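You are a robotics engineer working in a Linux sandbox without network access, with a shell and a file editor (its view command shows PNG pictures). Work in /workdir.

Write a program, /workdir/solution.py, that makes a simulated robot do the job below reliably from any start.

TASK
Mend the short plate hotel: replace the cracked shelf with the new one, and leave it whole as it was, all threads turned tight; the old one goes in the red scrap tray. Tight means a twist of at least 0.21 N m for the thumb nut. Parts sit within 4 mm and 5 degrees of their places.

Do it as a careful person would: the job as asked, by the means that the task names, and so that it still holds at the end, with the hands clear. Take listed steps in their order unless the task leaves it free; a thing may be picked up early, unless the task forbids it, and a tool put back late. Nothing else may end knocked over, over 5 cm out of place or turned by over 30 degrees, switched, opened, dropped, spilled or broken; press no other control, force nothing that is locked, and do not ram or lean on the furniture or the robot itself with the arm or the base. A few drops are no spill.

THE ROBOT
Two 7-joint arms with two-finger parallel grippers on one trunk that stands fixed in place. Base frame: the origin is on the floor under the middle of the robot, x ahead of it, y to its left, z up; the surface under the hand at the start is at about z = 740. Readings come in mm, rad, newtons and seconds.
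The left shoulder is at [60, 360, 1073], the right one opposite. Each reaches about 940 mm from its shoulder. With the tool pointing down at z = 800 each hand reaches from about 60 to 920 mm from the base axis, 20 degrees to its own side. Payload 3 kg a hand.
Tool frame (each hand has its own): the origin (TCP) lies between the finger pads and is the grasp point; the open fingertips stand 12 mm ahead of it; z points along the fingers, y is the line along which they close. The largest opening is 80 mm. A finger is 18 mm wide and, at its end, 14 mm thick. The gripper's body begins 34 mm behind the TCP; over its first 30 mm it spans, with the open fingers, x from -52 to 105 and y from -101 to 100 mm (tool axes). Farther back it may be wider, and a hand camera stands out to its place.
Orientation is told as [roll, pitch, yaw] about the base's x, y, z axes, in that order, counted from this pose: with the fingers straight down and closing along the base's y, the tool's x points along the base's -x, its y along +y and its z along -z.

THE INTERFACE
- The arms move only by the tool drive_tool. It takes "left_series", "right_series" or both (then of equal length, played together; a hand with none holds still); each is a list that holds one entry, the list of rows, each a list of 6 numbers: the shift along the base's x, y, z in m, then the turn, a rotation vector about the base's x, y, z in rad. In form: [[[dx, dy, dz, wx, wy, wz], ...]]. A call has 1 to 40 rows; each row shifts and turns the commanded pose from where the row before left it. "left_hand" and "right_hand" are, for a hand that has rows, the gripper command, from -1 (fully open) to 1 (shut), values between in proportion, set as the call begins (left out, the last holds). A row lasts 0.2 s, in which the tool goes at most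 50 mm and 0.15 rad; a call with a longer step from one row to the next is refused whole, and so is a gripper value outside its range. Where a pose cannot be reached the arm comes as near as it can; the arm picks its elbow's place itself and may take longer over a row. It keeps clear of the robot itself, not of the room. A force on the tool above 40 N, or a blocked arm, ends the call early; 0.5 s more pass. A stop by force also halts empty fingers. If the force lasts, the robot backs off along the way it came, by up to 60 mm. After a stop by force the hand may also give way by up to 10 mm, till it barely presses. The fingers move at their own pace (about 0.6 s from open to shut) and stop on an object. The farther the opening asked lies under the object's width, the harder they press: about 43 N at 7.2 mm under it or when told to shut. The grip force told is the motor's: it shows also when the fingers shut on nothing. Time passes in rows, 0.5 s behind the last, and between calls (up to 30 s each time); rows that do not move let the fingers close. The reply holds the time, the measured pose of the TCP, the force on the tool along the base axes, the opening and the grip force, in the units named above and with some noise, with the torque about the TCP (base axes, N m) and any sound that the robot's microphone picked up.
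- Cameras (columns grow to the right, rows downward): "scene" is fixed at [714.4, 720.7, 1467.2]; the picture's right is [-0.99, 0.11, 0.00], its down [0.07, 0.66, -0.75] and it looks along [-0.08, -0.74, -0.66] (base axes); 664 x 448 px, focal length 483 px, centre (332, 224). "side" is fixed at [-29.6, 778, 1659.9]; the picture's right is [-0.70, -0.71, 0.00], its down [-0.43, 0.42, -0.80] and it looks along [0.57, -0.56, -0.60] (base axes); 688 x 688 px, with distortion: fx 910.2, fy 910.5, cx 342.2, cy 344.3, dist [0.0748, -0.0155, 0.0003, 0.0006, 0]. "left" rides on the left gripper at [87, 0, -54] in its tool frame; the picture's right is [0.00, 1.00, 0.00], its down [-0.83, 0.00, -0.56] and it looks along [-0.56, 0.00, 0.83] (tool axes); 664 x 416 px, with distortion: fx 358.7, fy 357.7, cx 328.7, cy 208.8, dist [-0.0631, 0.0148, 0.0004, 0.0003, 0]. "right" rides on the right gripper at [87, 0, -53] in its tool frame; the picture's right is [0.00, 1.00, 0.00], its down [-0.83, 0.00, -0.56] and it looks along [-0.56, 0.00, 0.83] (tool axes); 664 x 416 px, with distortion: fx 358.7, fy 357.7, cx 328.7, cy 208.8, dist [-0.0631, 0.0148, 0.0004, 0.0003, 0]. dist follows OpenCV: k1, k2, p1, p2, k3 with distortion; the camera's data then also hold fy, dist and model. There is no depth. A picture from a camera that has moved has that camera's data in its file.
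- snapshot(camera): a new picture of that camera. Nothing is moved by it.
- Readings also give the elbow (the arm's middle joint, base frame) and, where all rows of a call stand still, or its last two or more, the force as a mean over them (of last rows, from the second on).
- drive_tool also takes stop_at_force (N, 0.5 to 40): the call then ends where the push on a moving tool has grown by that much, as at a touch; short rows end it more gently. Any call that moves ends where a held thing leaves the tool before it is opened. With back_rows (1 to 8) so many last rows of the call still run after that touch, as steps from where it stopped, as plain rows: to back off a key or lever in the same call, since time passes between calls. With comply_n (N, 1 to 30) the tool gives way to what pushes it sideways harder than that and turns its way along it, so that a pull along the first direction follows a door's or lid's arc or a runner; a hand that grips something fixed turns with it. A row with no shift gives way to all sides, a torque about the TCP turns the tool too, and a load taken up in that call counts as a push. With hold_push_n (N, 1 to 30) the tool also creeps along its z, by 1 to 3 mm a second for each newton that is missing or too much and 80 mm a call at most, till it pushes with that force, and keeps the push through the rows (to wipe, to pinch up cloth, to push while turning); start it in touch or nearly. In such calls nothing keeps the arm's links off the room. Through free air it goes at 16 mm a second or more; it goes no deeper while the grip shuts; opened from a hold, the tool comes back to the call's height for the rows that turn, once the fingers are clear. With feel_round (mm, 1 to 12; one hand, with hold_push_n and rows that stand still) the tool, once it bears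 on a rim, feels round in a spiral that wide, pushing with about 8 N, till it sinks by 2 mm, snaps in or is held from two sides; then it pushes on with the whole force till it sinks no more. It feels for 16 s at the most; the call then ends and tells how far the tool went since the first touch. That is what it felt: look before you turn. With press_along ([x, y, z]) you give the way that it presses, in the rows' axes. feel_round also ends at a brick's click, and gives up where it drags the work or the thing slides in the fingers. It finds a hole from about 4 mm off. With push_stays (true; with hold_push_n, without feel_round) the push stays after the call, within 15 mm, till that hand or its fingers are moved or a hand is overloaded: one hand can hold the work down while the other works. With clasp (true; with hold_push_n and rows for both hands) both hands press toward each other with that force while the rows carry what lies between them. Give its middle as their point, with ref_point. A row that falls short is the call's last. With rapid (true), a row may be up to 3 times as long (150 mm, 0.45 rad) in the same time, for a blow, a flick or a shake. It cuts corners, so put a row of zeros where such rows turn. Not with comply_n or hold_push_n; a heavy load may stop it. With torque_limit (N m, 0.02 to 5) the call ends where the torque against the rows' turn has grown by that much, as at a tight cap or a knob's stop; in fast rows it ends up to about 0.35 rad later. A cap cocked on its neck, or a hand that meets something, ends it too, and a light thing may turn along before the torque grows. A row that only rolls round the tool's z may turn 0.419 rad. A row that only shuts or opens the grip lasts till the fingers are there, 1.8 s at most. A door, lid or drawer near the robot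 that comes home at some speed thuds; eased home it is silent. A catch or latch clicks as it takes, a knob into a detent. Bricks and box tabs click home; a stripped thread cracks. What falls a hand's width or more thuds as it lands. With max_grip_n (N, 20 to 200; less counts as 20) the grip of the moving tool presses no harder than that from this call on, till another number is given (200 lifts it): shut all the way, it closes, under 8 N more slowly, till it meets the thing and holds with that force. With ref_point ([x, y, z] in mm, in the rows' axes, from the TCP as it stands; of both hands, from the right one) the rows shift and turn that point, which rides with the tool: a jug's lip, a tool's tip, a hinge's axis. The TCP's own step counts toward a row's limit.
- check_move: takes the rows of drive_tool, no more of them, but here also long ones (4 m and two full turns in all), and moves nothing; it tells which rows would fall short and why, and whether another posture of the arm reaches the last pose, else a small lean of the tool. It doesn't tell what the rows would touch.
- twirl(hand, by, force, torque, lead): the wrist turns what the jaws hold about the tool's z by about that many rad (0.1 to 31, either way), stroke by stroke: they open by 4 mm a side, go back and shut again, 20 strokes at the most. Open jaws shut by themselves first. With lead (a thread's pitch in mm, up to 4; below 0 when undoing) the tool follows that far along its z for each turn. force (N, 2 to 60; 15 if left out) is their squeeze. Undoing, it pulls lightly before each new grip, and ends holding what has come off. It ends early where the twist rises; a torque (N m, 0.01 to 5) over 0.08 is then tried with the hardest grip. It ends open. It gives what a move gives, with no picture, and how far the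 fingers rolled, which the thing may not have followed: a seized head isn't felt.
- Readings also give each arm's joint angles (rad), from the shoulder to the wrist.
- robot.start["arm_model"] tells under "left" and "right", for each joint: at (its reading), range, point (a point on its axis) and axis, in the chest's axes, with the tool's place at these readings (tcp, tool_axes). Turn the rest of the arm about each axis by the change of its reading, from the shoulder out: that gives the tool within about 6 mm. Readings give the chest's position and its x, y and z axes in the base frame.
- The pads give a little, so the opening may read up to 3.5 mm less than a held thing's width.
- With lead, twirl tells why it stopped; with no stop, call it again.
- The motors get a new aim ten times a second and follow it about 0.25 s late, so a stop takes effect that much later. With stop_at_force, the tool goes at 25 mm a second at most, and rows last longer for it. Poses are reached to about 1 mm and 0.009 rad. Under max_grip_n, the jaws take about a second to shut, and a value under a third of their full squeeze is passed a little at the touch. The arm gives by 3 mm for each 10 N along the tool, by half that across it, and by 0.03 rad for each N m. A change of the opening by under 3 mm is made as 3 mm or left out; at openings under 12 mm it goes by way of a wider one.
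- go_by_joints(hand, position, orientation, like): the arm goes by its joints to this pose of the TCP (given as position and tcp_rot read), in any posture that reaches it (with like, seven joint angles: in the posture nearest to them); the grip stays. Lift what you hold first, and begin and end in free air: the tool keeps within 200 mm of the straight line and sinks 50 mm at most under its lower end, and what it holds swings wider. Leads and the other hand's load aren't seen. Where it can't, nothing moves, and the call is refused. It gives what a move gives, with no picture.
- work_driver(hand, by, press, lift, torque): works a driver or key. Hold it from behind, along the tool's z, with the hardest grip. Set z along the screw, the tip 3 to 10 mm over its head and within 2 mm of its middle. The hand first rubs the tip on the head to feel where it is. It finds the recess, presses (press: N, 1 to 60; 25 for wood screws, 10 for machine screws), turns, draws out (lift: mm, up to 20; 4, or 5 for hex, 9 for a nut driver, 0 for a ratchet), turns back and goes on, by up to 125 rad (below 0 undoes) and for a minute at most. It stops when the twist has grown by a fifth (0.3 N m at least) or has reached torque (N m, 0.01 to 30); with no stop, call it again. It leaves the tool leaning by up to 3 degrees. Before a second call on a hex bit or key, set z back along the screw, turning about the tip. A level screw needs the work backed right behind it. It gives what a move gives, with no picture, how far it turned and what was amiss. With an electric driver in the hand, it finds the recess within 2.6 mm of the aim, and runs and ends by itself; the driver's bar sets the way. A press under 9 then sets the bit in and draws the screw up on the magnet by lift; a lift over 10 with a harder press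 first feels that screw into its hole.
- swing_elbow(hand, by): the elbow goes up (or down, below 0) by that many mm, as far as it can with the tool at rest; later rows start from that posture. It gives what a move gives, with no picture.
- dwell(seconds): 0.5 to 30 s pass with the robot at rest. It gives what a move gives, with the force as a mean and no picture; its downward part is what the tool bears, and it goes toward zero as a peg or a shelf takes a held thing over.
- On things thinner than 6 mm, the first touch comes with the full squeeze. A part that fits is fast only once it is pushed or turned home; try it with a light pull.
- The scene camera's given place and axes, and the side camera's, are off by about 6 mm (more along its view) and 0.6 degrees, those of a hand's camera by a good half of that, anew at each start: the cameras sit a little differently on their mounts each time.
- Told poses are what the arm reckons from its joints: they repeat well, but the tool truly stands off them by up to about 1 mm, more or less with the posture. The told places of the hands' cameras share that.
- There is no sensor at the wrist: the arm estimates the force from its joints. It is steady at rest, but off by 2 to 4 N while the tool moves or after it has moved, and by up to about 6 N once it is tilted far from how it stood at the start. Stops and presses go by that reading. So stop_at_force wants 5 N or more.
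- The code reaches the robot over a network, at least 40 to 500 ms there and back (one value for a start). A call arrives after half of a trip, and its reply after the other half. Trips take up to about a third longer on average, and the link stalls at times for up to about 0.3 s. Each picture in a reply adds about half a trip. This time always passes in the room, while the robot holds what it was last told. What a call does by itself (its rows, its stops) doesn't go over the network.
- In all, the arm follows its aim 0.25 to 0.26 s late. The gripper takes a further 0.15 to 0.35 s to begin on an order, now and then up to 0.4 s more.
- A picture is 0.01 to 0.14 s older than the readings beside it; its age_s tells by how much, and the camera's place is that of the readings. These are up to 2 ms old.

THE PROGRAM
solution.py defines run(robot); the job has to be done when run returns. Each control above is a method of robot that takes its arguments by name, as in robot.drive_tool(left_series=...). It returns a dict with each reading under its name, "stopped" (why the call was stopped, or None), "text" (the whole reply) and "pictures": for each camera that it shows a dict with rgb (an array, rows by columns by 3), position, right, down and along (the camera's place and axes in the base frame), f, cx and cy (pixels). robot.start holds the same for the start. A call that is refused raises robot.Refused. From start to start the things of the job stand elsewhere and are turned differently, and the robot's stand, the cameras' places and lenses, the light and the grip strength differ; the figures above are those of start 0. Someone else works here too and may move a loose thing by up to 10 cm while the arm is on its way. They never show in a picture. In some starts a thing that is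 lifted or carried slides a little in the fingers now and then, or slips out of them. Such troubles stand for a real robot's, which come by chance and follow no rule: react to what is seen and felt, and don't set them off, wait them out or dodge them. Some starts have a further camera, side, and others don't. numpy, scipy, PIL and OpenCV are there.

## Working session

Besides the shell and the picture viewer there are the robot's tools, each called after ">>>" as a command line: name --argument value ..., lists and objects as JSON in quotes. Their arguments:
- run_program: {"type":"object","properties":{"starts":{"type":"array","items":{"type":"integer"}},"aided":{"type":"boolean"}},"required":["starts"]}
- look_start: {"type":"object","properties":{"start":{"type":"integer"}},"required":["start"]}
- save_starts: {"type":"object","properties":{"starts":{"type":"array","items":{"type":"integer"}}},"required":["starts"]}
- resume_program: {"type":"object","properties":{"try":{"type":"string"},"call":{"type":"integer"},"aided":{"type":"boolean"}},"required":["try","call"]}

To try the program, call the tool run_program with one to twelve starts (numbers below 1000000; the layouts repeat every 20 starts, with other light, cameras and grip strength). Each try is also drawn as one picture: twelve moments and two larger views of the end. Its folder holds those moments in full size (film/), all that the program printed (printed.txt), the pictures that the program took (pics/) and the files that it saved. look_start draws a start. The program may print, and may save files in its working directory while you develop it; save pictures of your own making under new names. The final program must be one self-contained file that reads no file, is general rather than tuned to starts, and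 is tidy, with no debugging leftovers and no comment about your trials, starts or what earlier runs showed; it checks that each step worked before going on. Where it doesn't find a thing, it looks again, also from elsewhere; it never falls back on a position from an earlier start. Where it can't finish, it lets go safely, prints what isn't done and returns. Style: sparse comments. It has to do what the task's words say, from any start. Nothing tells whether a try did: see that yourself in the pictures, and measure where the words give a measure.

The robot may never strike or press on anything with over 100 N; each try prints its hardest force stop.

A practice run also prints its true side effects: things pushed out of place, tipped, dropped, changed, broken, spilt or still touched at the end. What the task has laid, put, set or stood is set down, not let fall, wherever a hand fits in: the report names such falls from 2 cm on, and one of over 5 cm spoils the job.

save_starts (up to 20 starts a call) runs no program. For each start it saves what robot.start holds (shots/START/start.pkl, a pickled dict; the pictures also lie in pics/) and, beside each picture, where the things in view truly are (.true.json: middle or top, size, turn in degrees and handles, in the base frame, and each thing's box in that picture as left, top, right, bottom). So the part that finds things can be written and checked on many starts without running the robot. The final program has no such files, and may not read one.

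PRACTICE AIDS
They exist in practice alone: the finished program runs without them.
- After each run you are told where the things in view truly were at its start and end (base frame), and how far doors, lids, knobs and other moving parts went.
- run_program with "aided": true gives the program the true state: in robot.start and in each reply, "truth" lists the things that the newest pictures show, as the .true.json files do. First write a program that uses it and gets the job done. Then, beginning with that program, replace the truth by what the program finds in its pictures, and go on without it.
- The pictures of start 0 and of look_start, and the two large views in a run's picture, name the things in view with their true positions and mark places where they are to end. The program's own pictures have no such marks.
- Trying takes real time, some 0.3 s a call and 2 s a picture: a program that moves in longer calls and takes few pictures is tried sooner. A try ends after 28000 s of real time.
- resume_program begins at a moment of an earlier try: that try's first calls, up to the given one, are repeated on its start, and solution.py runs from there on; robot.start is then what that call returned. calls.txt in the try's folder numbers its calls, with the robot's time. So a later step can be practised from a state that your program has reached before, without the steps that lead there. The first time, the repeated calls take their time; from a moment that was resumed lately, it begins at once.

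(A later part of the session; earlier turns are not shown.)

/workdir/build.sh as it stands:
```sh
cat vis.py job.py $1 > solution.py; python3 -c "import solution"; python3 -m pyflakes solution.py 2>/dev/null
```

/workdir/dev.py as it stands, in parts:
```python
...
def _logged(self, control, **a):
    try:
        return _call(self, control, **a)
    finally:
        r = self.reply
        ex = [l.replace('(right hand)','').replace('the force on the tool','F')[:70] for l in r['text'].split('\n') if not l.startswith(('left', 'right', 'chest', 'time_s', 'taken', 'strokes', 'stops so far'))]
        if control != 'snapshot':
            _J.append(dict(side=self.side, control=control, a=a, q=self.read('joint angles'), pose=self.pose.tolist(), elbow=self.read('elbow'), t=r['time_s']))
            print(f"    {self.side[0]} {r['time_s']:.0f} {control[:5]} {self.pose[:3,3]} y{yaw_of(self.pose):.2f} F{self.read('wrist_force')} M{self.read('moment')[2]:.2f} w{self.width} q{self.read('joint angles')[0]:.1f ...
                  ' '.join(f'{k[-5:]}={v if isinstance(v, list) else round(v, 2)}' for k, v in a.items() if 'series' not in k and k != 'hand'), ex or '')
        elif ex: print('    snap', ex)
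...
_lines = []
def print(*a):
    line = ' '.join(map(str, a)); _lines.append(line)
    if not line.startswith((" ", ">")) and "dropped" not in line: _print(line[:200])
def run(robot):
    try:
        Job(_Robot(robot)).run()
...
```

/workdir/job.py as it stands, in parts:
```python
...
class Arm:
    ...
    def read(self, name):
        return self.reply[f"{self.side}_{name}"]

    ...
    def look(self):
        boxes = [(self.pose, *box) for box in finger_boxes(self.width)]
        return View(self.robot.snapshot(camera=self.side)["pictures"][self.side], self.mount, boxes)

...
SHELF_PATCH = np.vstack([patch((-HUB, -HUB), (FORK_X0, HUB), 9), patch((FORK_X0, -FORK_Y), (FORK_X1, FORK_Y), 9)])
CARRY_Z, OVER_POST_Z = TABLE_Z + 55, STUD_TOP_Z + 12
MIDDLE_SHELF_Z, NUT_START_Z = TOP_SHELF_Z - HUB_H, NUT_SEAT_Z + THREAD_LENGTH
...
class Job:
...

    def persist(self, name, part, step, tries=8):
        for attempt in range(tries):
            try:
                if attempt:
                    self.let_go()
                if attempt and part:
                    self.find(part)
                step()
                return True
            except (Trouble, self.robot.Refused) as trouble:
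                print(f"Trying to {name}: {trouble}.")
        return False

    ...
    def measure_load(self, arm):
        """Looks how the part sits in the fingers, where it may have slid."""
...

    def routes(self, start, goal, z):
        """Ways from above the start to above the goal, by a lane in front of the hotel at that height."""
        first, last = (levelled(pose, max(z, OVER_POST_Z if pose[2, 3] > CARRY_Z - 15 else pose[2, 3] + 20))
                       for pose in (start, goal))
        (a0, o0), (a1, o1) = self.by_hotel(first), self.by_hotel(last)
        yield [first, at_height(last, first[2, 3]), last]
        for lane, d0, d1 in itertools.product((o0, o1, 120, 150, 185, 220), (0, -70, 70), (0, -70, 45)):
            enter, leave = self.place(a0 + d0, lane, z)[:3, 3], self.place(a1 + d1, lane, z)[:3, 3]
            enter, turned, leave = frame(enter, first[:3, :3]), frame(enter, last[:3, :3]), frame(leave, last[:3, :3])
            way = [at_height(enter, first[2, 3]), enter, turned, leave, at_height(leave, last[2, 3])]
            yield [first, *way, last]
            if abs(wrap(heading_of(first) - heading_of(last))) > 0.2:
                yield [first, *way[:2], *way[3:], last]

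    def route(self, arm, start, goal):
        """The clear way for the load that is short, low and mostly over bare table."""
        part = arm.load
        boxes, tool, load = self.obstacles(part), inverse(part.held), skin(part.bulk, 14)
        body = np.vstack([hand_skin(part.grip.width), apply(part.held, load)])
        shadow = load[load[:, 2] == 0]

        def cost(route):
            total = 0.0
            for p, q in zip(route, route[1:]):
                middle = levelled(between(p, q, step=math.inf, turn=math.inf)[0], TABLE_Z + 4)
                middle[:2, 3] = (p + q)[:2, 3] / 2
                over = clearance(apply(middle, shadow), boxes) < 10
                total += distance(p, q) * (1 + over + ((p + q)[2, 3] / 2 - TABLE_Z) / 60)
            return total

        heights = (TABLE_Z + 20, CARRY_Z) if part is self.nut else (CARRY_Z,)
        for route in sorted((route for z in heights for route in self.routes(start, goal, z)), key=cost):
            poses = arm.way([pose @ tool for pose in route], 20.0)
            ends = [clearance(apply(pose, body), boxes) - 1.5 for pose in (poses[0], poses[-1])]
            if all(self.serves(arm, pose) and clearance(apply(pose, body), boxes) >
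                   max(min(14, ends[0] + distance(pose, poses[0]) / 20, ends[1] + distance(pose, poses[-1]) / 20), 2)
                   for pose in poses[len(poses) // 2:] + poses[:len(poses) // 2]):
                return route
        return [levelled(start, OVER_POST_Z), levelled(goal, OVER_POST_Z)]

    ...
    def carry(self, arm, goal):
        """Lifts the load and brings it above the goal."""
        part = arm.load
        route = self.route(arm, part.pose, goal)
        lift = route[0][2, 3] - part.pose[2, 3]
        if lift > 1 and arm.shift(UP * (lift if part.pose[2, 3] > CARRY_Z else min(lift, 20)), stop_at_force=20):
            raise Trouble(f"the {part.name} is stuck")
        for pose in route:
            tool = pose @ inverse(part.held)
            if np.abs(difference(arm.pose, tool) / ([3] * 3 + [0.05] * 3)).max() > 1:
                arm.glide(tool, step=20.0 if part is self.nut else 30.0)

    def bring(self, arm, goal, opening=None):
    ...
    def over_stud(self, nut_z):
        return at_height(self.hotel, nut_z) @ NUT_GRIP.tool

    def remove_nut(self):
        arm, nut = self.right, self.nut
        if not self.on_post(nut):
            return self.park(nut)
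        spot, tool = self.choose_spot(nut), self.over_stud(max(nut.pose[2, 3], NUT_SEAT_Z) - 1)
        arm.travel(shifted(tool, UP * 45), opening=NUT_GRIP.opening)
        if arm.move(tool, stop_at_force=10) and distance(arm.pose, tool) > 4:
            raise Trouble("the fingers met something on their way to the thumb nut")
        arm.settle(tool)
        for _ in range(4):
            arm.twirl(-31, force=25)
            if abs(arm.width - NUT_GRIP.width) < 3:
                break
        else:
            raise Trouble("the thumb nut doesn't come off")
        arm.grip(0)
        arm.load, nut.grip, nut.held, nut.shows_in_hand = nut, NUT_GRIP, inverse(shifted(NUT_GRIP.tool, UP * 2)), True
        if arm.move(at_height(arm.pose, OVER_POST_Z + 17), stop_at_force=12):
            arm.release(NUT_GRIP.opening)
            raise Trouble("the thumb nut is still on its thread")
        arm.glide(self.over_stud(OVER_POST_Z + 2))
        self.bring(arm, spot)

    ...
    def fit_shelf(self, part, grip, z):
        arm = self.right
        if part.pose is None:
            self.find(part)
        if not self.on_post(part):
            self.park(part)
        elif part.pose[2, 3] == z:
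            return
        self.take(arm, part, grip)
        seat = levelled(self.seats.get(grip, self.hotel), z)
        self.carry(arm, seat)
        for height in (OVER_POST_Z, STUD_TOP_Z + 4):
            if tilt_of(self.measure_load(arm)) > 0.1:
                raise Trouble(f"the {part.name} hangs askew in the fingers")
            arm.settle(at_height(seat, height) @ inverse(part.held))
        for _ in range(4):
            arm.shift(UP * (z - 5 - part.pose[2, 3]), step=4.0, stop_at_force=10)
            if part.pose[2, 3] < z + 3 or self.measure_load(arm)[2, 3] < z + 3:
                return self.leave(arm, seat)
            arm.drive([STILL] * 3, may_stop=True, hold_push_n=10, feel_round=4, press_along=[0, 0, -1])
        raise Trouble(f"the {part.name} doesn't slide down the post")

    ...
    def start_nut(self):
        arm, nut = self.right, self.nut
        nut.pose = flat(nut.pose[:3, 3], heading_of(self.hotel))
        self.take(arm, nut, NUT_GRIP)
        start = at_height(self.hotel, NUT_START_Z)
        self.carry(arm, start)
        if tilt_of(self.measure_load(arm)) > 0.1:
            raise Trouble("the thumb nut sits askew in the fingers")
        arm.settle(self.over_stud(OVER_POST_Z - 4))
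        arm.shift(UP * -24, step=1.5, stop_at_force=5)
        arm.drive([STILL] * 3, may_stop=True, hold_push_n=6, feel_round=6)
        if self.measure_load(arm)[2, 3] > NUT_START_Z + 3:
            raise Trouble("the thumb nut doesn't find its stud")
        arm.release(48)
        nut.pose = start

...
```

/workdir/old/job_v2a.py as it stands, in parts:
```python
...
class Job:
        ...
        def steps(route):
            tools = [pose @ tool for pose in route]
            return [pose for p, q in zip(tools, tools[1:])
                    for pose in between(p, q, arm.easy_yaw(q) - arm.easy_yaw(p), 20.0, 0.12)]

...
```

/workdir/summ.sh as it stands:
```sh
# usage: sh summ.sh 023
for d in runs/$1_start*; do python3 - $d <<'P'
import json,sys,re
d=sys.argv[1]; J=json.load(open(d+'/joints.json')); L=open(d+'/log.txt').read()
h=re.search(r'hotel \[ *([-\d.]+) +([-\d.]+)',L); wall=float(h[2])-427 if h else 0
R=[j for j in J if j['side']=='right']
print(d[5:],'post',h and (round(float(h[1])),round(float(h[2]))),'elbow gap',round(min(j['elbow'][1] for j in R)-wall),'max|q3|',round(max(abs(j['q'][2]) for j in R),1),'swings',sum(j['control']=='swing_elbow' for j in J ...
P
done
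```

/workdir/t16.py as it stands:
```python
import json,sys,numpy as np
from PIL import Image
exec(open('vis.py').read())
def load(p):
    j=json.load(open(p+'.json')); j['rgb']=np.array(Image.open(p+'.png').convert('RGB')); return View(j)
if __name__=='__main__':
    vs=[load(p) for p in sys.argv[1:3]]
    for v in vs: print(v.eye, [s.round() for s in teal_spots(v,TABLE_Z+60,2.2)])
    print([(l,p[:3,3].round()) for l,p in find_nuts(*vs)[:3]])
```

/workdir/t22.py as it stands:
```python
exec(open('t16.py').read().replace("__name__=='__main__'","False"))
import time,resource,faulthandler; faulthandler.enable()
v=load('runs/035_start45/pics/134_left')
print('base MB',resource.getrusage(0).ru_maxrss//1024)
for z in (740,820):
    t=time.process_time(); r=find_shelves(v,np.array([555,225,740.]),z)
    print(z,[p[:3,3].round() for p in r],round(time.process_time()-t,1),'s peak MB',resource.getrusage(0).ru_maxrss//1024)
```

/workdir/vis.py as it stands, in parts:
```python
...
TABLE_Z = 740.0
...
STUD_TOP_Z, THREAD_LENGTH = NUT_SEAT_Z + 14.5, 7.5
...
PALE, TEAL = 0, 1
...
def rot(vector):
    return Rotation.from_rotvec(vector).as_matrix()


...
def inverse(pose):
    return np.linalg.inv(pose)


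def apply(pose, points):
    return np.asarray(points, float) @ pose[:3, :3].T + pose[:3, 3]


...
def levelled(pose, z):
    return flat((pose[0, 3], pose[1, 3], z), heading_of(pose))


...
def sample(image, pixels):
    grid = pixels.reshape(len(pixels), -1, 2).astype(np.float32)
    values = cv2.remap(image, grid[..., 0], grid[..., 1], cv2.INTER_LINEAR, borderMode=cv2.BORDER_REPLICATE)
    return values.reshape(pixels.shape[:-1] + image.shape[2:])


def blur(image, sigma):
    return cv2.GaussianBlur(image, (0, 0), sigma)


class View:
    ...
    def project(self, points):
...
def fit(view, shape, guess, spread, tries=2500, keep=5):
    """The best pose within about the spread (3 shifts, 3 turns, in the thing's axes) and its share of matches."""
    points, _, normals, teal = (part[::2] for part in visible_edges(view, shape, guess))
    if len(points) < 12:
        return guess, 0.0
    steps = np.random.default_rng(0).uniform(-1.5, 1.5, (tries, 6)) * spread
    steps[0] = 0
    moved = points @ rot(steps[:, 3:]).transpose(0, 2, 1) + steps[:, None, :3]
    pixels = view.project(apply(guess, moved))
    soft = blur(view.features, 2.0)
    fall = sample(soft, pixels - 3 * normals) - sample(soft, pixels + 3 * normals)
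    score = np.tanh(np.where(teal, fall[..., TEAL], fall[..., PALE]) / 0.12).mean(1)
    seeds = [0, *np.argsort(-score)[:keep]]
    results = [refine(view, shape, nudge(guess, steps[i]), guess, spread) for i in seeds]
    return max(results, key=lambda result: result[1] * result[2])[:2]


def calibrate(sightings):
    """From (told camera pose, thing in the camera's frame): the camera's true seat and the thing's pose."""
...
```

View /workdir/runs/035_start45/pics/134_left.png

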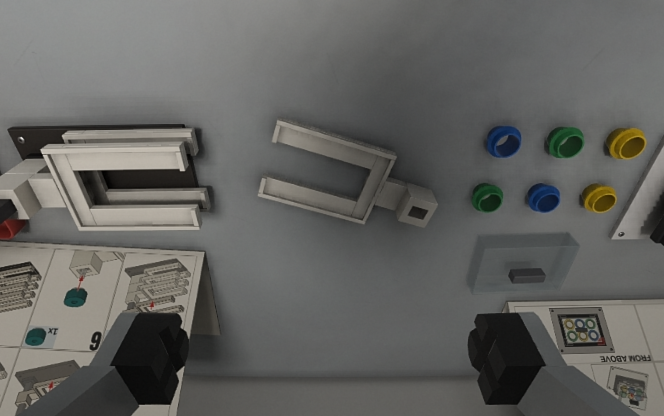

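```bash
cd /workdir; python3 - <<'P'
s=open('vis.py').read()
old=s[s.index("    moved = points @ rot(steps[:, 3:])"):s.index("    seeds = [0, *np.argsort")]
new='''    soft = blur(view.features, 2.0)

    def contrast(batch):
        pixels = view.project(apply(guess, points @ rot(batch[:, 3:]).transpose(0, 2, 1) + batch[:, None, :3]))
        fall = sample(soft, pixels - 3 * normals) - sample(soft, pixels + 3 * normals)
        return np.tanh(np.where(teal, fall[..., TEAL], fall[..., PALE]) / 0.12).mean(1)

    score = np.concatenate([contrast(steps[first:first + 200]) for first in range(0, tries, 200)])
'''
s=s.replace(old,new)
open('vis.py','w').write(s)
s=open('job.py').read()
s=s.replace("CARRY_Z, OVER_POST_Z = TABLE_Z + 55, STUD_TOP_Z + 12","CARRY_Z, OVER_POST_Z, OVER_STUD_Z = TABLE_Z + 55, STUD_TOP_Z + 20, STUD_TOP_Z + 12")
s=s.replace('''    def routes(self, start, goal, z):
        """Ways from above the start to above the goal, by a lane in front of the hotel at that height."""
        first, last = (levelled(pose, max(z, OVER_POST_Z if''','''    def routes(self, start, goal, z, top):
        """Ways from above the start to above the goal, by a lane at that height. The post is passed at the top."""
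        first, last = (levelled(pose, max(z, top if''')
s=s.replace('''        heights = (TABLE_Z + 20, CARRY_Z) if part is self.nut else (CARRY_Z,)
        for route in sorted((route for z in heights for route in self.routes(start, goal, z)), key=cost):''','''        lanes, top = ((TABLE_Z + 20, CARRY_Z), OVER_STUD_Z) if part is self.nut else ((CARRY_Z,), OVER_POST_Z)
        for route in sorted((route for z in lanes for route in self.routes(start, goal, z, top)), key=cost):''')
s=s.replace("return [levelled(start, OVER_POST_Z), levelled(goal, OVER_POST_Z)]","return [levelled(start, top), levelled(goal, top)]")
s=s.replace('''        for pose in route:
            tool = pose @ inverse(part.held)
''','''        for pose in route:
            if part in self.shelves and pose is route[-1] and goal[2, 3] > CARRY_Z:
                self.measure_load(arm)
            tool = pose @ inverse(part.held)
''')
s=s.replace("OVER_POST_Z + 17","OVER_STUD_Z + 17").replace("OVER_POST_Z + 2)","OVER_STUD_Z + 2)").replace("self.over_stud(OVER_POST_Z - 4)","self.over_stud(OVER_STUD_Z - 4)")
s=s.replace("for height in (OVER_POST_Z, STUD_TOP_Z + 4):","for height in (OVER_STUD_Z, STUD_TOP_Z + 4):")
open('job.py','w').write(s)
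P
grep -n "OVER_POST_Z\|OVER_STUD_Z" job.py; python3 t22.py; grep -h "measure_load slid" runs/035_start*/log.txt | tr -d '[]' | awk '{m=0; for(i=4;i<=6;i++) if (($i>2.5)||($i<-2.5)) m=1; for(i=7;i<=9;i++) if (($i>3)||($i<-3)) m=1; if(m) print}' | head -20; sh summ.sh 035 2>/dev/null | cut -c1-210
```

```text
334:CARRY_Z, OVER_POST_Z, OVER_STUD_Z = TABLE_Z + 55, STUD_TOP_Z + 20, STUD_TOP_Z + 12
701:        lanes, top = ((TABLE_Z + 20, CARRY_Z), OVER_STUD_Z) if part is self.nut else ((CARRY_Z,), OVER_POST_Z)
852:        if arm.move(at_height(arm.pose, OVER_STUD_Z + 17), stop_at_force=12):
855:        arm.glide(self.over_stud(OVER_STUD_Z + 2))
888:        for height in (OVER_STUD_Z, STUD_TOP_Z + 4):
915:        arm.settle(self.over_stud(OVER_STUD_Z - 4))
base MB 110
740 [array([619., 330., 741.])] 4.0 s peak MB 133
820 [array([ 564., -100.,  805.])] 3.9 s peak MB 136
  = measure_load slid -0.1  0.1 -6.1 -0.3  0.8 -0.3
  = measure_load slid -0.6  0.1 -5.8 -0.7  1.  -0.4
  = measure_load slid -1.9 -1.7 -3.7 -0.4  1.1  0.7
  = measure_load slid -2.2 -1.3 -4.4 -0.4  1.   0.5
  = measure_load slid  4.9  1.2 -0.3  0.3 -0.2 -0.5
  = measure_load slid  4.6  0.7 -0.2  0.1 -0.3 -0.2
  = measure_load slid  0.9  0.5 -3.5  0.   0.1 -0.7
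  = measure_load slid  0.9 -0.  -4.1  0.1 -0.2 -0.4
  = measure_load slid -0.1  0.5 -4.1 -0.4  1.  -0.3
  = measure_load slid  0.   0.4 -3.6 -0.6  1.  -0.2
  = measure_load slid -1.4 -0.2 -8.1  0.1  3.3 -0.1
  = measure_load slid -1.5 -0.6 -7.5  0.   3.3  0.1
035_start40 post (675, -105) elbow gap 133 max|q3| 0.9 swings 0 joints 1 leant 0 twist ['0.35'] grips [('r', '-1.57', '0'), ('r', '-1.57', '0'), ('l', '1.57', '0'), ('l', '1.57', '0'), ('r', '-1.57', '0'), ('r'
035_start41 post (775, -104) elbow gap 126 max|q3| 0.7 swings 0 joints 0 leant 0 twist ['0.36'] grips [('r', '-1.57', '0'), ('r', '-1.57', '0'), ('l', '1.57', '0'), ('l', '1.57', '0'), ('l', '1.57', '0'), ('l',
035_start42 post (624, -104) elbow gap 136 max|q3| 0.9 swings 0 joints 2 leant 0 twist ['0.44'] grips [('r', '-1.57', '0'), ('r', '-1.57', '0'), ('l', '1.57', '0'), ('l', '1.57', '0'), ('l', '1.57', '0'), ('l',
035_start43 post (576, -205) elbow gap 159 max|q3| 1.1 swings 0 joints 2 leant 0 twist ['0.34'] grips [('r', '-1.57', '0'), ('r', '-1.57', '0'), ('l', '-1.57', '0'), ('l', '-1.57', '0')]
035_start44 post (574, -105) elbow gap 121 max|q3| 0.9 swings 0 joints 3 leant 0 twist ['0.19', '0.23', '0.37'] grips [('r', '-1.57', '0'), ('r', '-1.57', '0'), ('l', '-1.57', '0'), ('l', '-1.57', '0')]
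035_start46 post (574, -105) elbow gap 127 max|q3| 0.9 swings 0 joints 3 leant 0 twist ['0.36'] grips [('r', '-1.57', '0'), ('r', '-1.57', '0'), ('l', '-1.57', '0'), ('l', '-1.57', '0')]
035_start47 post (575, -154) elbow gap 127 max|q3| 1.4 swings 0 joints 4 leant 0 twist ['0.23', '0.49'] grips [('r', '-1.57', '0'), ('r', '-1.57', '0'), ('r', '-1.57', '0'), ('r', '-1.57', '0'), ('r', '-1.57', 
```

```bash
cd /workdir; python3 - <<'P'
s=open('job.py').read()
s=s.replace('''    def persist(self, name, part, step, tries=8):
        for attempt''','''    def persist(self, name, part, step, tries=8):
        """Whatever ends a step early, it is tried again with empty hands and after another look."""
        for attempt''')
s=s.replace('''            except (Trouble, self.robot.Refused) as trouble:
                print(f"Trying to''','''            except Exception as trouble:
                print(f"Trying to''')
s=s.replace('''            except (Trouble, self.robot.Refused) as trouble:
                print(f"Letting go''','''            except Exception as trouble:
                print(f"Letting go''')
open('job.py','w').write(s)
s=open('dev.py').read()
s=s.replace("""    line = ' '.join(map(str, a)); _lines.append(line)
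""","""    line = ' '.join(map(str, a)); _lines.append(line)
    import sys, traceback
    if line.startswith(('Trying', 'Letting')) and sys.exc_info()[0] not in (None, Trouble): _lines.append(traceback.format_exc()); line = 'BUG ' + line
""").replace("'chest', 'time_s',","'chest', 'head', 'time_s',")
open('dev.py','w').write(s)
P
sed -i "s/,'grips',\[.*\])$/)/" summ.sh; sh summ.sh 035 2>/dev/null | head -2; sh build.sh dev.py
```

```text
035_start40 post (675, -105) elbow gap 133 max|q3| 0.9 swings 0 joints 1 leant 0 twist ['0.35']
035_start41 post (775, -104) elbow gap 126 max|q3| 0.7 swings 0 joints 0 leant 0 twist ['0.36']
```

>>> run_program --starts '[48,49,50,51,52,53,54,55]'

```text
start 48: the program ran to its end; ended at 731 s after 249 calls; force stops 0; side effects: none; picture: runs/036_start48/film.png
truly, at the start (base frame, mm): shelf middle [575.0, -121.0, 777.0], turned -90.0 degrees; shelf middle [575.0, -121.0, 812.0], turned -90.0 degrees; new shelf middle [610.0, 206.0, 757.0], turned -12.0 degrees; shelf middle [575.0, -121.0, 882.0], turned -90.0 degrees; thumb nut middle [575.0, -205.0, 910.0], turned -90.0 degrees; cracked shelf middle [575.0, -121.0, 847.0], turned -90.0 degrees; scrap top [595.0, -410.0, 744.0], turned -90.0 degrees
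truly, at the end (base frame, mm): shelf middle [575.0, -121.0, 777.0], turned -90.0 degrees; shelf middle [575.0, -121.0, 812.0], turned -90.0 degrees; new shelf middle [575.0, -121.0, 847.0], turned -90.0 degrees; shelf middle [575.0, -121.0, 882.0], turned -90.0 degrees; thumb nut middle [575.0, -205.0, 910.0], turned 123.0 degrees; cracked shelf middle [597.0, -401.0, 761.0], turned -90.0 degrees; scrap top [595.0, -410.0, 744.0], turned -90.0 degrees; green well insert middle [540.0, 392.0, 753.0], turned -90.0 degrees; blue well insert middle [540.0, 320.0, 753.0], turned -90.0 degrees; red scrap tray middle [595.0, -410.0, 755.0], turned -90.0 degrees; green well insert middle [615.0, 320.0, 753.0], turned -90.0 degrees; deep lid middle [725.0, 395.0, 764.0], turned -88.0 degrees
Trying to put the cracked shelf in the scrap tray: the cracked shelf is not where it was.
The thumb nut withstands 0.30 N m.
The hotel is mended and the cracked shelf is in the scrap tray.

start 49: the program ran to its end; ended at 745 s after 270 calls; force stops 0; side effects: none; picture: runs/036_start49/film.png
truly, at the start (base frame, mm): shelf middle [575.0, -21.0, 777.0], turned -90.0 degrees; shelf middle [575.0, -21.0, 812.0], turned -90.0 degrees; new shelf middle [588.0, 216.0, 757.0], turned -101.0 degrees; shelf middle [575.0, -21.0, 882.0], turned -90.0 degrees; thumb nut middle [575.0, -105.0, 910.0], turned -90.0 degrees; cracked shelf middle [575.0, -21.0, 847.0], turned -90.0 degrees; scrap top [595.0, -310.0, 744.0], turned -90.0 degrees; red scrap tray middle [595.0, -310.0, 755.0], turned -90.0 degrees; blue well insert middle [540.0, 420.0, 753.0], turned -90.0 degrees; leaflet middle [815.0, -132.0, 873.0], turned -96.0 degrees
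truly, at the end (base frame, mm): shelf middle [575.0, -21.0, 777.0], turned -90.0 degrees; shelf middle [575.0, -21.0, 812.0], turned -90.0 degrees; new shelf middle [575.0, -21.0, 847.0], turned -90.0 degrees; shelf middle [575.0, -21.0, 882.0], turned -90.0 degrees; thumb nut middle [575.0, -105.0, 910.0], turned 58.0 degrees; cracked shelf middle [597.0, -300.0, 761.0], turned -90.0 degrees; scrap top [595.0, -310.0, 744.0], turned -90.0 degrees; red scrap tray middle [595.0, -310.0, 755.0], turned -90.0 degrees; leaflet middle [815.0, -132.0, 873.0], turned -96.0 degrees
Trying to take the thumb nut off: the thumb nut slipped out of the fingers.
Trying to put the cracked shelf in the scrap tray: the cracked shelf slipped out of the fingers.
Trying to put the cracked shelf in the scrap tray: the cracked shelf slipped out of the fingers.
The thumb nut withstands 0.37 N m.
The hotel is mended and the cracked shelf is in the scrap tray.

start 50: the program ran to its end; ended at 799 s after 273 calls; force stops 0; side effects: none; picture: runs/036_start50/film.png
truly, at the start (base frame, mm): shelf middle [675.0, -21.0, 777.0], turned -90.0 degrees; shelf middle [675.0, -21.0, 812.0], turned -90.0 degrees; new shelf middle [542.0, 167.0, 757.0], turned 9.0 degrees; shelf middle [675.0, -21.0, 882.0], turned -90.0 degrees; thumb nut middle [675.0, -105.0, 910.0], turned -90.0 degrees; cracked shelf middle [675.0, -21.0, 847.0], turned -90.0 degrees; scrap top [695.0, -310.0, 744.0], turned -90.0 degrees; red scrap tray middle [695.0, -310.0, 755.0], turned -90.0 degrees
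truly, at the end (base frame, mm): shelf middle [675.0, -21.0, 777.0], turned -90.0 degrees; shelf middle [675.0, -21.0, 812.0], turned -90.0 degrees; new shelf middle [675.0, -21.0, 847.0], turned -90.0 degrees; shelf middle [675.0, -21.0, 882.0], turned -90.0 degrees; thumb nut middle [675.0, -105.0, 910.0], turned 121.0 degrees; cracked shelf middle [697.0, -302.0, 761.0], turned -90.0 degrees; scrap top [695.0, -310.0, 744.0], turned -90.0 degrees; green well insert middle [640.0, 492.0, 753.0], turned -90.0 degrees; blue well insert middle [640.0, 420.0, 753.0], turned -90.0 degrees; red scrap tray middle [695.0, -310.0, 755.0], turned -90.0 degrees; blue well insert middle [715.0, 492.0, 753.0], turned -90.0 degrees; green well insert middle [715.0, 420.0, 753.0], turned -90.0 degrees; deep lid middle [825.0, 495.0, 764.0], turned -88.0 degrees
Trying to put the top shelf back: the top shelf is not where it was.
The thumb nut withstands 0.35 N m.
The hotel is mended and the cracked shelf is in the scrap tray.

start 51: the program ran to its end; ended at 719 s after 254 calls; force stops 0; side effects: none; picture: runs/036_start51/film.png
truly, at the start (base frame, mm): shelf middle [575.0, -21.0, 777.0], turned -90.0 degrees; shelf middle [575.0, -21.0, 812.0], turned -90.0 degrees; new shelf middle [443.0, 220.0, 757.0], turned -155.0 degrees; shelf middle [575.0, -21.0, 882.0], turned -90.0 degrees; thumb nut middle [575.0, -105.0, 910.0], turned -90.0 degrees; cracked shelf middle [575.0, -21.0, 847.0], turned -90.0 degrees; scrap top [595.0, -310.0, 744.0], turned -90.0 degrees; red scrap tray middle [595.0, -310.0, 755.0], turned -90.0 degrees
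truly, at the end (base frame, mm): shelf middle [575.0, -21.0, 777.0], turned -90.0 degrees; shelf middle [575.0, -21.0, 812.0], turned -90.0 degrees; new shelf middle [575.0, -21.0, 847.0], turned -90.0 degrees; shelf middle [575.0, -21.0, 882.0], turned -90.0 degrees; thumb nut middle [575.0, -105.0, 910.0], turned 96.0 degrees; cracked shelf middle [598.0, -301.0, 761.0], turned -89.0 degrees; scrap top [595.0, -310.0, 744.0], turned -90.0 degrees; red scrap tray middle [595.0, -310.0, 755.0], turned -90.0 degrees; blue well insert middle [615.0, 492.0, 753.0], turned -90.0 degrees; deep lid middle [725.0, 495.0, 764.0], turned -88.0 degrees
The thumb nut withstands 0.39 N m.
The hotel is mended and the cracked shelf is in the scrap tray.

start 52: the program ran to its end; ended at 702 s after 236 calls; force stops 0; side effects: none; picture: runs/036_start52/film.png
truly, at the start (base frame, mm): shelf middle [625.0, -71.0, 777.0], turned -90.0 degrees; shelf middle [625.0, -71.0, 812.0], turned -90.0 degrees; new shelf middle [646.0, 158.0, 757.0], turned -7.0 degrees; shelf middle [625.0, -71.0, 882.0], turned -90.0 degrees; thumb nut middle [625.0, -155.0, 910.0], turned -90.0 degrees; cracked shelf middle [625.0, -71.0, 847.0], turned -90.0 degrees; scrap top [645.0, -360.0, 744.0], turned -90.0 degrees; green well insert middle [665.0, 370.0, 753.0], turned -90.0 degrees; blue well insert middle [590.0, 370.0, 753.0], turned -90.0 degrees
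truly, at the end (base frame, mm): shelf middle [625.0, -71.0, 777.0], turned -90.0 degrees; shelf middle [625.0, -71.0, 812.0], turned -90.0 degrees; new shelf middle [625.0, -71.0, 847.0], turned -90.0 degrees; shelf middle [625.0, -71.0, 882.0], turned -90.0 degrees; thumb nut middle [625.0, -155.0, 910.0], turned 115.0 degrees; cracked shelf middle [647.0, -352.0, 761.0], turned -90.0 degrees; scrap top [645.0, -360.0, 744.0], turned -90.0 degrees; red scrap tray middle [645.0, -360.0, 755.0], turned -90.0 degrees
The thumb nut withstands 0.32 N m.
The hotel is mended and the cracked shelf is in the scrap tray.

start 53: the program ran to its end; ended at 734 s after 250 calls; force stops 0; side effects: none; picture: runs/036_start53/film.png
truly, at the start (base frame, mm): shelf middle [675.0, -21.0, 777.0], turned -90.0 degrees; shelf middle [675.0, -21.0, 812.0], turned -90.0 degrees; new shelf middle [788.0, 258.0, 757.0], turned -156.0 degrees; shelf middle [675.0, -21.0, 882.0], turned -90.0 degrees; thumb nut middle [675.0, -105.0, 910.0], turned -90.0 degrees; cracked shelf middle [675.0, -21.0, 847.0], turned -90.0 degrees; scrap top [695.0, -310.0, 744.0], turned -90.0 degrees; red scrap tray middle [695.0, -310.0, 755.0], turned -90.0 degrees
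truly, at the end (base frame, mm): shelf middle [675.0, -21.0, 777.0], turned -90.0 degrees; shelf middle [675.0, -21.0, 812.0], turned -90.0 degrees; new shelf middle [675.0, -21.0, 847.0], turned -90.0 degrees; shelf middle [675.0, -21.0, 882.0], turned -90.0 degrees; thumb nut middle [675.0, -105.0, 910.0], turned 123.0 degrees; cracked shelf middle [696.0, -301.0, 761.0], turned -90.0 degrees; scrap top [695.0, -310.0, 744.0], turned -90.0 degrees; blue well insert middle [640.0, 420.0, 753.0], turned -90.0 degrees; red scrap tray middle [695.0, -310.0, 755.0], turned -90.0 degrees; green well insert middle [715.0, 420.0, 753.0], turned -90.0 degrees; blue well insert middle [715.0, 492.0, 753.0], turned -90.0 degrees; deep lid middle [825.0, 495.0, 764.0], turned -88.0 degrees
The thumb nut withstands 0.55 N m.
The hotel is mended and the cracked shelf is in the scrap tray.

start 54: the program ran to its end; ended at 789 s after 270 calls; force stops 0; side effects: none; picture: runs/036_start54/film.png
truly, at the start (base frame, mm): shelf middle [675.0, -21.0, 777.0], turned -90.0 degrees; shelf middle [675.0, -21.0, 812.0], turned -90.0 degrees; new shelf middle [729.0, 225.0, 757.0], turned 148.0 degrees; shelf middle [675.0, -21.0, 882.0], turned -90.0 degrees; thumb nut middle [675.0, -105.0, 910.0], turned -90.0 degrees; cracked shelf middle [675.0, -21.0, 847.0], turned -90.0 degrees; scrap top [695.0, -310.0, 744.0], turned -90.0 degrees; red scrap tray middle [695.0, -310.0, 755.0], turned -90.0 degrees
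truly, at the end (base frame, mm): shelf middle [675.0, -21.0, 777.0], turned -90.0 degrees; shelf middle [675.0, -21.0, 812.0], turned -90.0 degrees; new shelf middle [675.0, -21.0, 847.0], turned -90.0 degrees; shelf middle [675.0, -21.0, 882.0], turned -90.0 degrees; thumb nut middle [675.0, -105.0, 910.0], turned 122.0 degrees; cracked shelf middle [697.0, -301.0, 761.0], turned -90.0 degrees; scrap top [695.0, -310.0, 744.0], turned -90.0 degrees; red scrap tray middle [695.0, -310.0, 755.0], turned -90.0 degrees; green well insert middle [715.0, 420.0, 753.0], turned -90.0 degrees; deep lid middle [825.0, 495.0, 764.0], turned -88.0 degrees; leaflet middle [923.0, -136.0, 873.0], turned -97.0 degrees
Trying to put the top shelf back: the top shelf is not where it was.
The thumb nut withstands 0.35 N m.
The hotel is mended and the cracked shelf is in the scrap tray.

start 55: the program ran to its end; ended at 780 s after 280 calls; force stops 0; side effects: none; picture: runs/036_start55/film.png
truly, at the start (base frame, mm): shelf middle [675.0, -21.0, 777.0], turned -90.0 degrees; shelf middle [675.0, -21.0, 812.0], turned -90.0 degrees; new shelf middle [663.0, 286.0, 757.0], turned 25.0 degrees; shelf middle [675.0, -21.0, 882.0], turned -90.0 degrees; thumb nut middle [675.0, -105.0, 910.0], turned -90.0 degrees; cracked shelf middle [675.0, -21.0, 847.0], turned -90.0 degrees; scrap top [695.0, -310.0, 744.0], turned -90.0 degrees; red scrap tray middle [695.0, -310.0, 755.0], turned -90.0 degrees
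truly, at the end (base frame, mm): shelf middle [675.0, -21.0, 777.0], turned -90.0 degrees; shelf middle [675.0, -21.0, 812.0], turned -90.0 degrees; new shelf middle [675.0, -21.0, 847.0], turned -90.0 degrees; shelf middle [675.0, -21.0, 882.0], turned -90.0 degrees; thumb nut middle [675.0, -105.0, 910.0], turned 125.0 degrees; cracked shelf middle [698.0, -301.0, 761.0], turned -90.0 degrees; scrap top [695.0, -310.0, 744.0], turned -90.0 degrees; green well insert middle [640.0, 492.0, 753.0], turned -90.0 degrees; blue well insert middle [640.0, 420.0, 753.0], turned -90.0 degrees; red scrap tray middle [695.0, -310.0, 755.0], turned -90.0 degrees; yellow well insert middle [640.0, 565.0, 753.0], turned -90.0 degrees; blue well insert middle [715.0, 492.0, 753.0], turned -90.0 degrees; green well insert middle [715.0, 420.0, 753.0], turned -90.0 degrees; yellow well insert middle [715.0, 565.0, 753.0], turned -90.0 degrees; deep lid middle [825.0, 495.0, 764.0], turned -88.0 degrees
Trying to fit the new shelf: the new shelf slipped out of the fingers.
Trying to fit the new shelf: the new shelf slipped out of the fingers.
The thumb nut withstands 0.33 N m.
The hotel is mended and the cracked shelf is in the scrap tray.
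```

```bash
cd /workdir; sh summ.sh 036; for d in 035_start44 036_start48 036_start53; do echo $d; n=$(grep -n "> tighten" runs/$d/log.txt | tail -1 | cut -d: -f1); sed -n "$n,\$p" runs/$d/log.txt | sed -e "s/999999*//g; s/000000*//g; s/'head pan, tilt: [^']*'//" | awk '/withstands/{exit} {print}' | sed -E 's/ F\[[^]]*\]//; s/ e-?[0-9]+//' | cut -c1-200; done
```

```text
036_start48 post (575, -205) elbow gap 150 max|q3| 1.3 swings 0 joints 3 leant 0 twist ['0.30']
036_start49 post (574, -104) elbow gap 128 max|q3| 1.0 swings 0 joints 2 leant 0 twist ['0.37']
036_start50 post (675, -104) elbow gap 128 max|q3| 0.9 swings 0 joints 3 leant 0 twist ['0.23', '0.35']
036_start51 post (576, -104) elbow gap 123 max|q3| 0.9 swings 0 joints 3 leant 0 twist ['0.21', '0.39']
036_start52 post (625, -154) elbow gap 163 max|q3| 0.9 swings 0 joints 2 leant 0 twist ['0.32']
036_start53 post (676, -105) elbow gap 140 max|q3| 0.8 swings 0 joints 2 leant 0 twist ['0.55']
036_start54 post (675, -105) elbow gap 127 max|q3| 0.8 swings 0 joints 4 leant 0 twist ['0.35']
036_start55 post (676, -104) elbow gap 142 max|q3| 0.8 swings 0 joints 2 leant 0 twist ['0.33']
035_start44
> tighten
    r 569 drive [ 573.3 -105.3  919.2] y0.00 M0.14 w48.3 q0.5,-0.0,0.45  
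    r 570 drive [ 573.9 -103.9  921.3] y0.00 M0.09 w48.3 q0.5,-0.0,0.46  
    r 637 twirl [ 574.8 -104.7  918.7] y-1.40 M0.07 w48.6 q0.5,-0.1,1.83 by=31.0 lead=1.25 force=20 orque=0.3 ['fingers rolled: 17.104']
    r 702 twirl [ 575.1 -105.2  914.9] y-1.41 M0.18 w48.5 q0.5,-0.1,1.85 by=22.6 lead=1.25 force=20 orque=0.3 ['fingers rolled: 15.708']
    r 739 twirl [ 575.  -104.3  914.6] y1.40 M0.05 w49.2 q0.1,0.3,-0.85 by=6.89 lead=1.25 force=20 orque=0.3 ['fingers rolled: 4.102', 'stopped: the twist at the wrist rose to the torque asked for']
    r 741 drive [ 575.  -104.3  914.6] y1.40 M0.06 w31.0 q0.1,0.3,-0.85 _hand=1.0 
    r 742 drive [ 575.  -104.3  914.6] y1.40 M0.05 w31.0 q0.1,0.3,-0.85 _hand=1.0 
    r 744 drive [ 575.3 -104.4  914.5] y0.96 M0.47 w31.0 q0.2,0.3,-0.43  
    r 745 drive [ 575.3 -104.4  914.5] y0.96 M0.26 w31.0 q0.2,0.3,-0.42  
    r 746 drive [ 575.3 -104.6  914.6] y0.95 M0.07 w48.0 q0.2,0.3,-0.43 _hand=-0.2 
    r 748 drive [ 575.3 -104.5  914.5] y0.95 M0.07 w48.0 q0.2,0.3,-0.43 _hand=-0.2 
  = held_twist 0.19
    r 750 drive [ 575.2 -104.5  914.5] y0.95 M0.05 w31.2 q0.2,0.3,-0.43 _hand=1.0 
    r 751 drive [ 575.2 -104.5  914.5] y0.95 M0.06 w31.2 q0.2,0.3,-0.43 _hand=1.0 
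    r 752 drive [ 575.9 -104.5  914.5] y0.50 M0.29 w31.2 q0.3,0.2,0.01  
    r 754 drive [ 575.9 -104.5  914.4] y0.50 M0.28 w31.1 q0.3,0.2,0.01  
    r 755 drive [ 574.7 -103.7  914.5] y0.50 M0.05 w48.1 q0.3,0.2,0.01 _hand=-0.2 
    r 756 drive [ 574.8 -103.8  914.4] y0.50 M0.05 w48.1 q0.3,0.2,0.01 _hand=-0.2 
  = held_twist 0.23
    r 758 drive [ 575.2 -105.   914.4] y0.50 M0.07 w31.1 q0.3,0.2,0.01 _hand=1.0 
    r 759 drive [ 575.2 -105.   914.4] y0.50 M0.09 w31.1 q0.3,0.2,0.01 _hand=1.0 
    r 761 drive [ 575.9 -105.1  914.5] y0.07 M0.54 w30.5 q0.3,0.1,0.43  
    r 762 drive [ 575.9 -105.1  914.5] y0.07 M0.43 w30.5 q0.3,0.1,0.43  
    r 764 drive [ 575.8 -105.   914.5] y0.07 M0.07 w47.5 q0.3,0.1,0.42 _hand=-0.2 
    r 765 drive [ 575.8 -105.1  914.5] y0.07 M0.06 w47.5 q0.3,0.1,0.42 _hand=-0.2 
  = held_twist 0.37
    r 767 drive [ 574.7 -104.3  960.2] y0.05 M-0.04 w57.5 q0.3,0.2,0.43 _hand=-0.45 
    r 768 drive [ 575.2 -104.9  960.4] y-0.00 M0.12 w57.5 q0.3,0.1,0.49  
  = match thumb nut [ 575.6 -104.9  899.2] h89.9 t0.1 share 0.71 moved [-0.3 -1.1 -0.8]
036_start48
> tighten
    r 532 drive [ 574.7 -205.3  922.1] y-0.00 M0.05 w48.3 q0.8,-0.5,0.19  
    r 602 twirl [ 575.  -205.1  919.2] y-2.10 M-0.02 w48.6 q1.3,-1.0,2.07 by=31.0 lead=1.25 force=20 orque=0.3 ['fingers rolled: 17.802']
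    r 603 drive [ 575.1 -204.8  917.6] y-2.10 M-0.12 w48.6 q1.3,-1.0,2.05  
    r 669 twirl [ 575.  -205.3  916.2] y-2.11 M-0.08 w48.6 q1.3,-1.0,2.07 by=21.9 lead=1.25 force=20 orque=0.3 ['fingers rolled: 15.708']
    r 670 drive [ 575.1 -204.8  915.6] y-2.11 M-0.01 w48.6 q1.3,-1.0,2.05  
    r 708 twirl [ 575.1 -205.   914.9] y-1.33 M-0.03 w48.6 q1.0,-0.8,1.39 by=6.19 lead=1.25 force=20 orque=0.3 ['fingers rolled: 2.566', 'stopped: the twist at the wrist rose to the torque asked for']
    r 711 drive [ 575.2 -205.   915.2] y0.60 M0.02 w48.6 q0.8,-0.5,-0.41  
    r 713 drive [ 575.2 -205.   915.2] y0.60 M0.01 w30.8 q0.8,-0.5,-0.41 _hand=1.0 
    r 714 drive [ 575.2 -205.   915.2] y0.60 M0.03 w30.8 q0.8,-0.5,-0.41 _hand=1.0 
    r 716 drive [ 575.2 -205.   915.2] y0.16 M0.43 w31.1 q0.8,-0.5,0.01  
    r 717 drive [ 575.2 -205.   915.2] y0.16 M0.36 w31.1 q0.8,-0.5,0.01  
    r 718 drive [ 575.2 -205.   915.2] y0.15 M0.05 w47.9 q0.8,-0.6,0.02 _hand=-0.2 
    r 719 drive [ 575.2 -205.   915.2] y0.15 M0.06 w47.9 q0.8,-0.6,0.02 _hand=-0.2 
  = held_twist 0.30
    r 720 drive [ 575.2 -204.9  959.3] y0.15 M-0.02 w58.1 q0.9,-0.6,0.07 _hand=-0.45 
    r 722 drive [ 574.5 -204.8  960.3] y-0.01 M-0.04 w58.1 q0.9,-0.6,0.23  
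  = match thumb nut [ 575.5 -205.1  899.2] h89.7 t0.5 share 0.72 moved [-0.3 -0.9 -0.8]
036_start53
> tighten
    r 539 drive [ 675.7 -104.6  921.5] y0.00 M-0.02 w48.2 q0.4,0.0,0.40  
    r 606 twirl [ 675.7 -106.   917. ] y-1.76 M0.02 w48.8 q0.6,-0.2,2.05 by=31.0 lead=1.25 force=20 orque=0.3 ['fingers rolled: 17.453']
    r 607 drive [ 676.6 -104.7  917.8] y-1.76 M-0.10 w48.8 q0.6,-0.2,2.05  
    r 674 twirl [ 675.8 -105.6  913.4] y-1.77 M0.07 w48.8 q0.6,-0.2,2.06 by=22.25 lead=1.25 force=20 orque=0.3 ['fingers rolled: 15.708']
    r 675 drive [ 676.6 -105.5  915. ] y-1.77 M-0.09 w48.8 q0.6,-0.2,2.06  
    r 676 drive [ 676.3 -104.   915.2] y-1.77 M-0.03 w48.8 q0.6,-0.2,2.07  
    r 717 twirl [ 672.  -104.5  914.6] y-0.32 M-0.02 w48.8 q0.4,0.0,0.71 by=6.54 lead=1.25 force=20 orque=0.3 ['fingers rolled: 5.812', 'stopped: the twist at the wrist rose to the torque asked for']
    r 719 drive [ 672.  -104.4  914.6] y-0.32 M-0.01 w30.4 q0.4,0.0,0.71 _hand=1.0 
    r 720 drive [ 672.  -104.4  914.6] y-0.32 M-0.01 w30.4 q0.4,0.0,0.71 _hand=1.0 
    r 722 drive [ 672.7 -102.8  914.4] y-0.76 M0.39 w30.4 q0.4,-0.0,1.12  
    r 723 drive [ 672.7 -102.7  914.4] y-0.77 M0.36 w30.4 q0.4,-0.0,1.13  
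    r 725 drive [ 672.7 -102.8  914.4] y-0.76 M-0.19 w48.5 q0.4,-0.0,1.13 _hand=-0.2 
    r 726 drive [ 672.7 -102.7  914.4] y-0.76 M-0.19 w48.5 q0.4,-0.0,1.13 _hand=-0.2 
  = held_twist 0.55
    r 727 drive [ 671.5 -104.3  960.7] y-0.77 M0.03 w58.4 q0.4,-0.0,1.14 _hand=-0.45 
    r 729 drive [ 675.8 -105.4  959.7] y-0.00 M0.06 w58.4 q0.3,0.1,0.42  
  = match thumb nut [ 676.5 -105.3  898.2] h89.7 t0.3 share 0.67 moved [-0.7 -0.5 -1.8]
```

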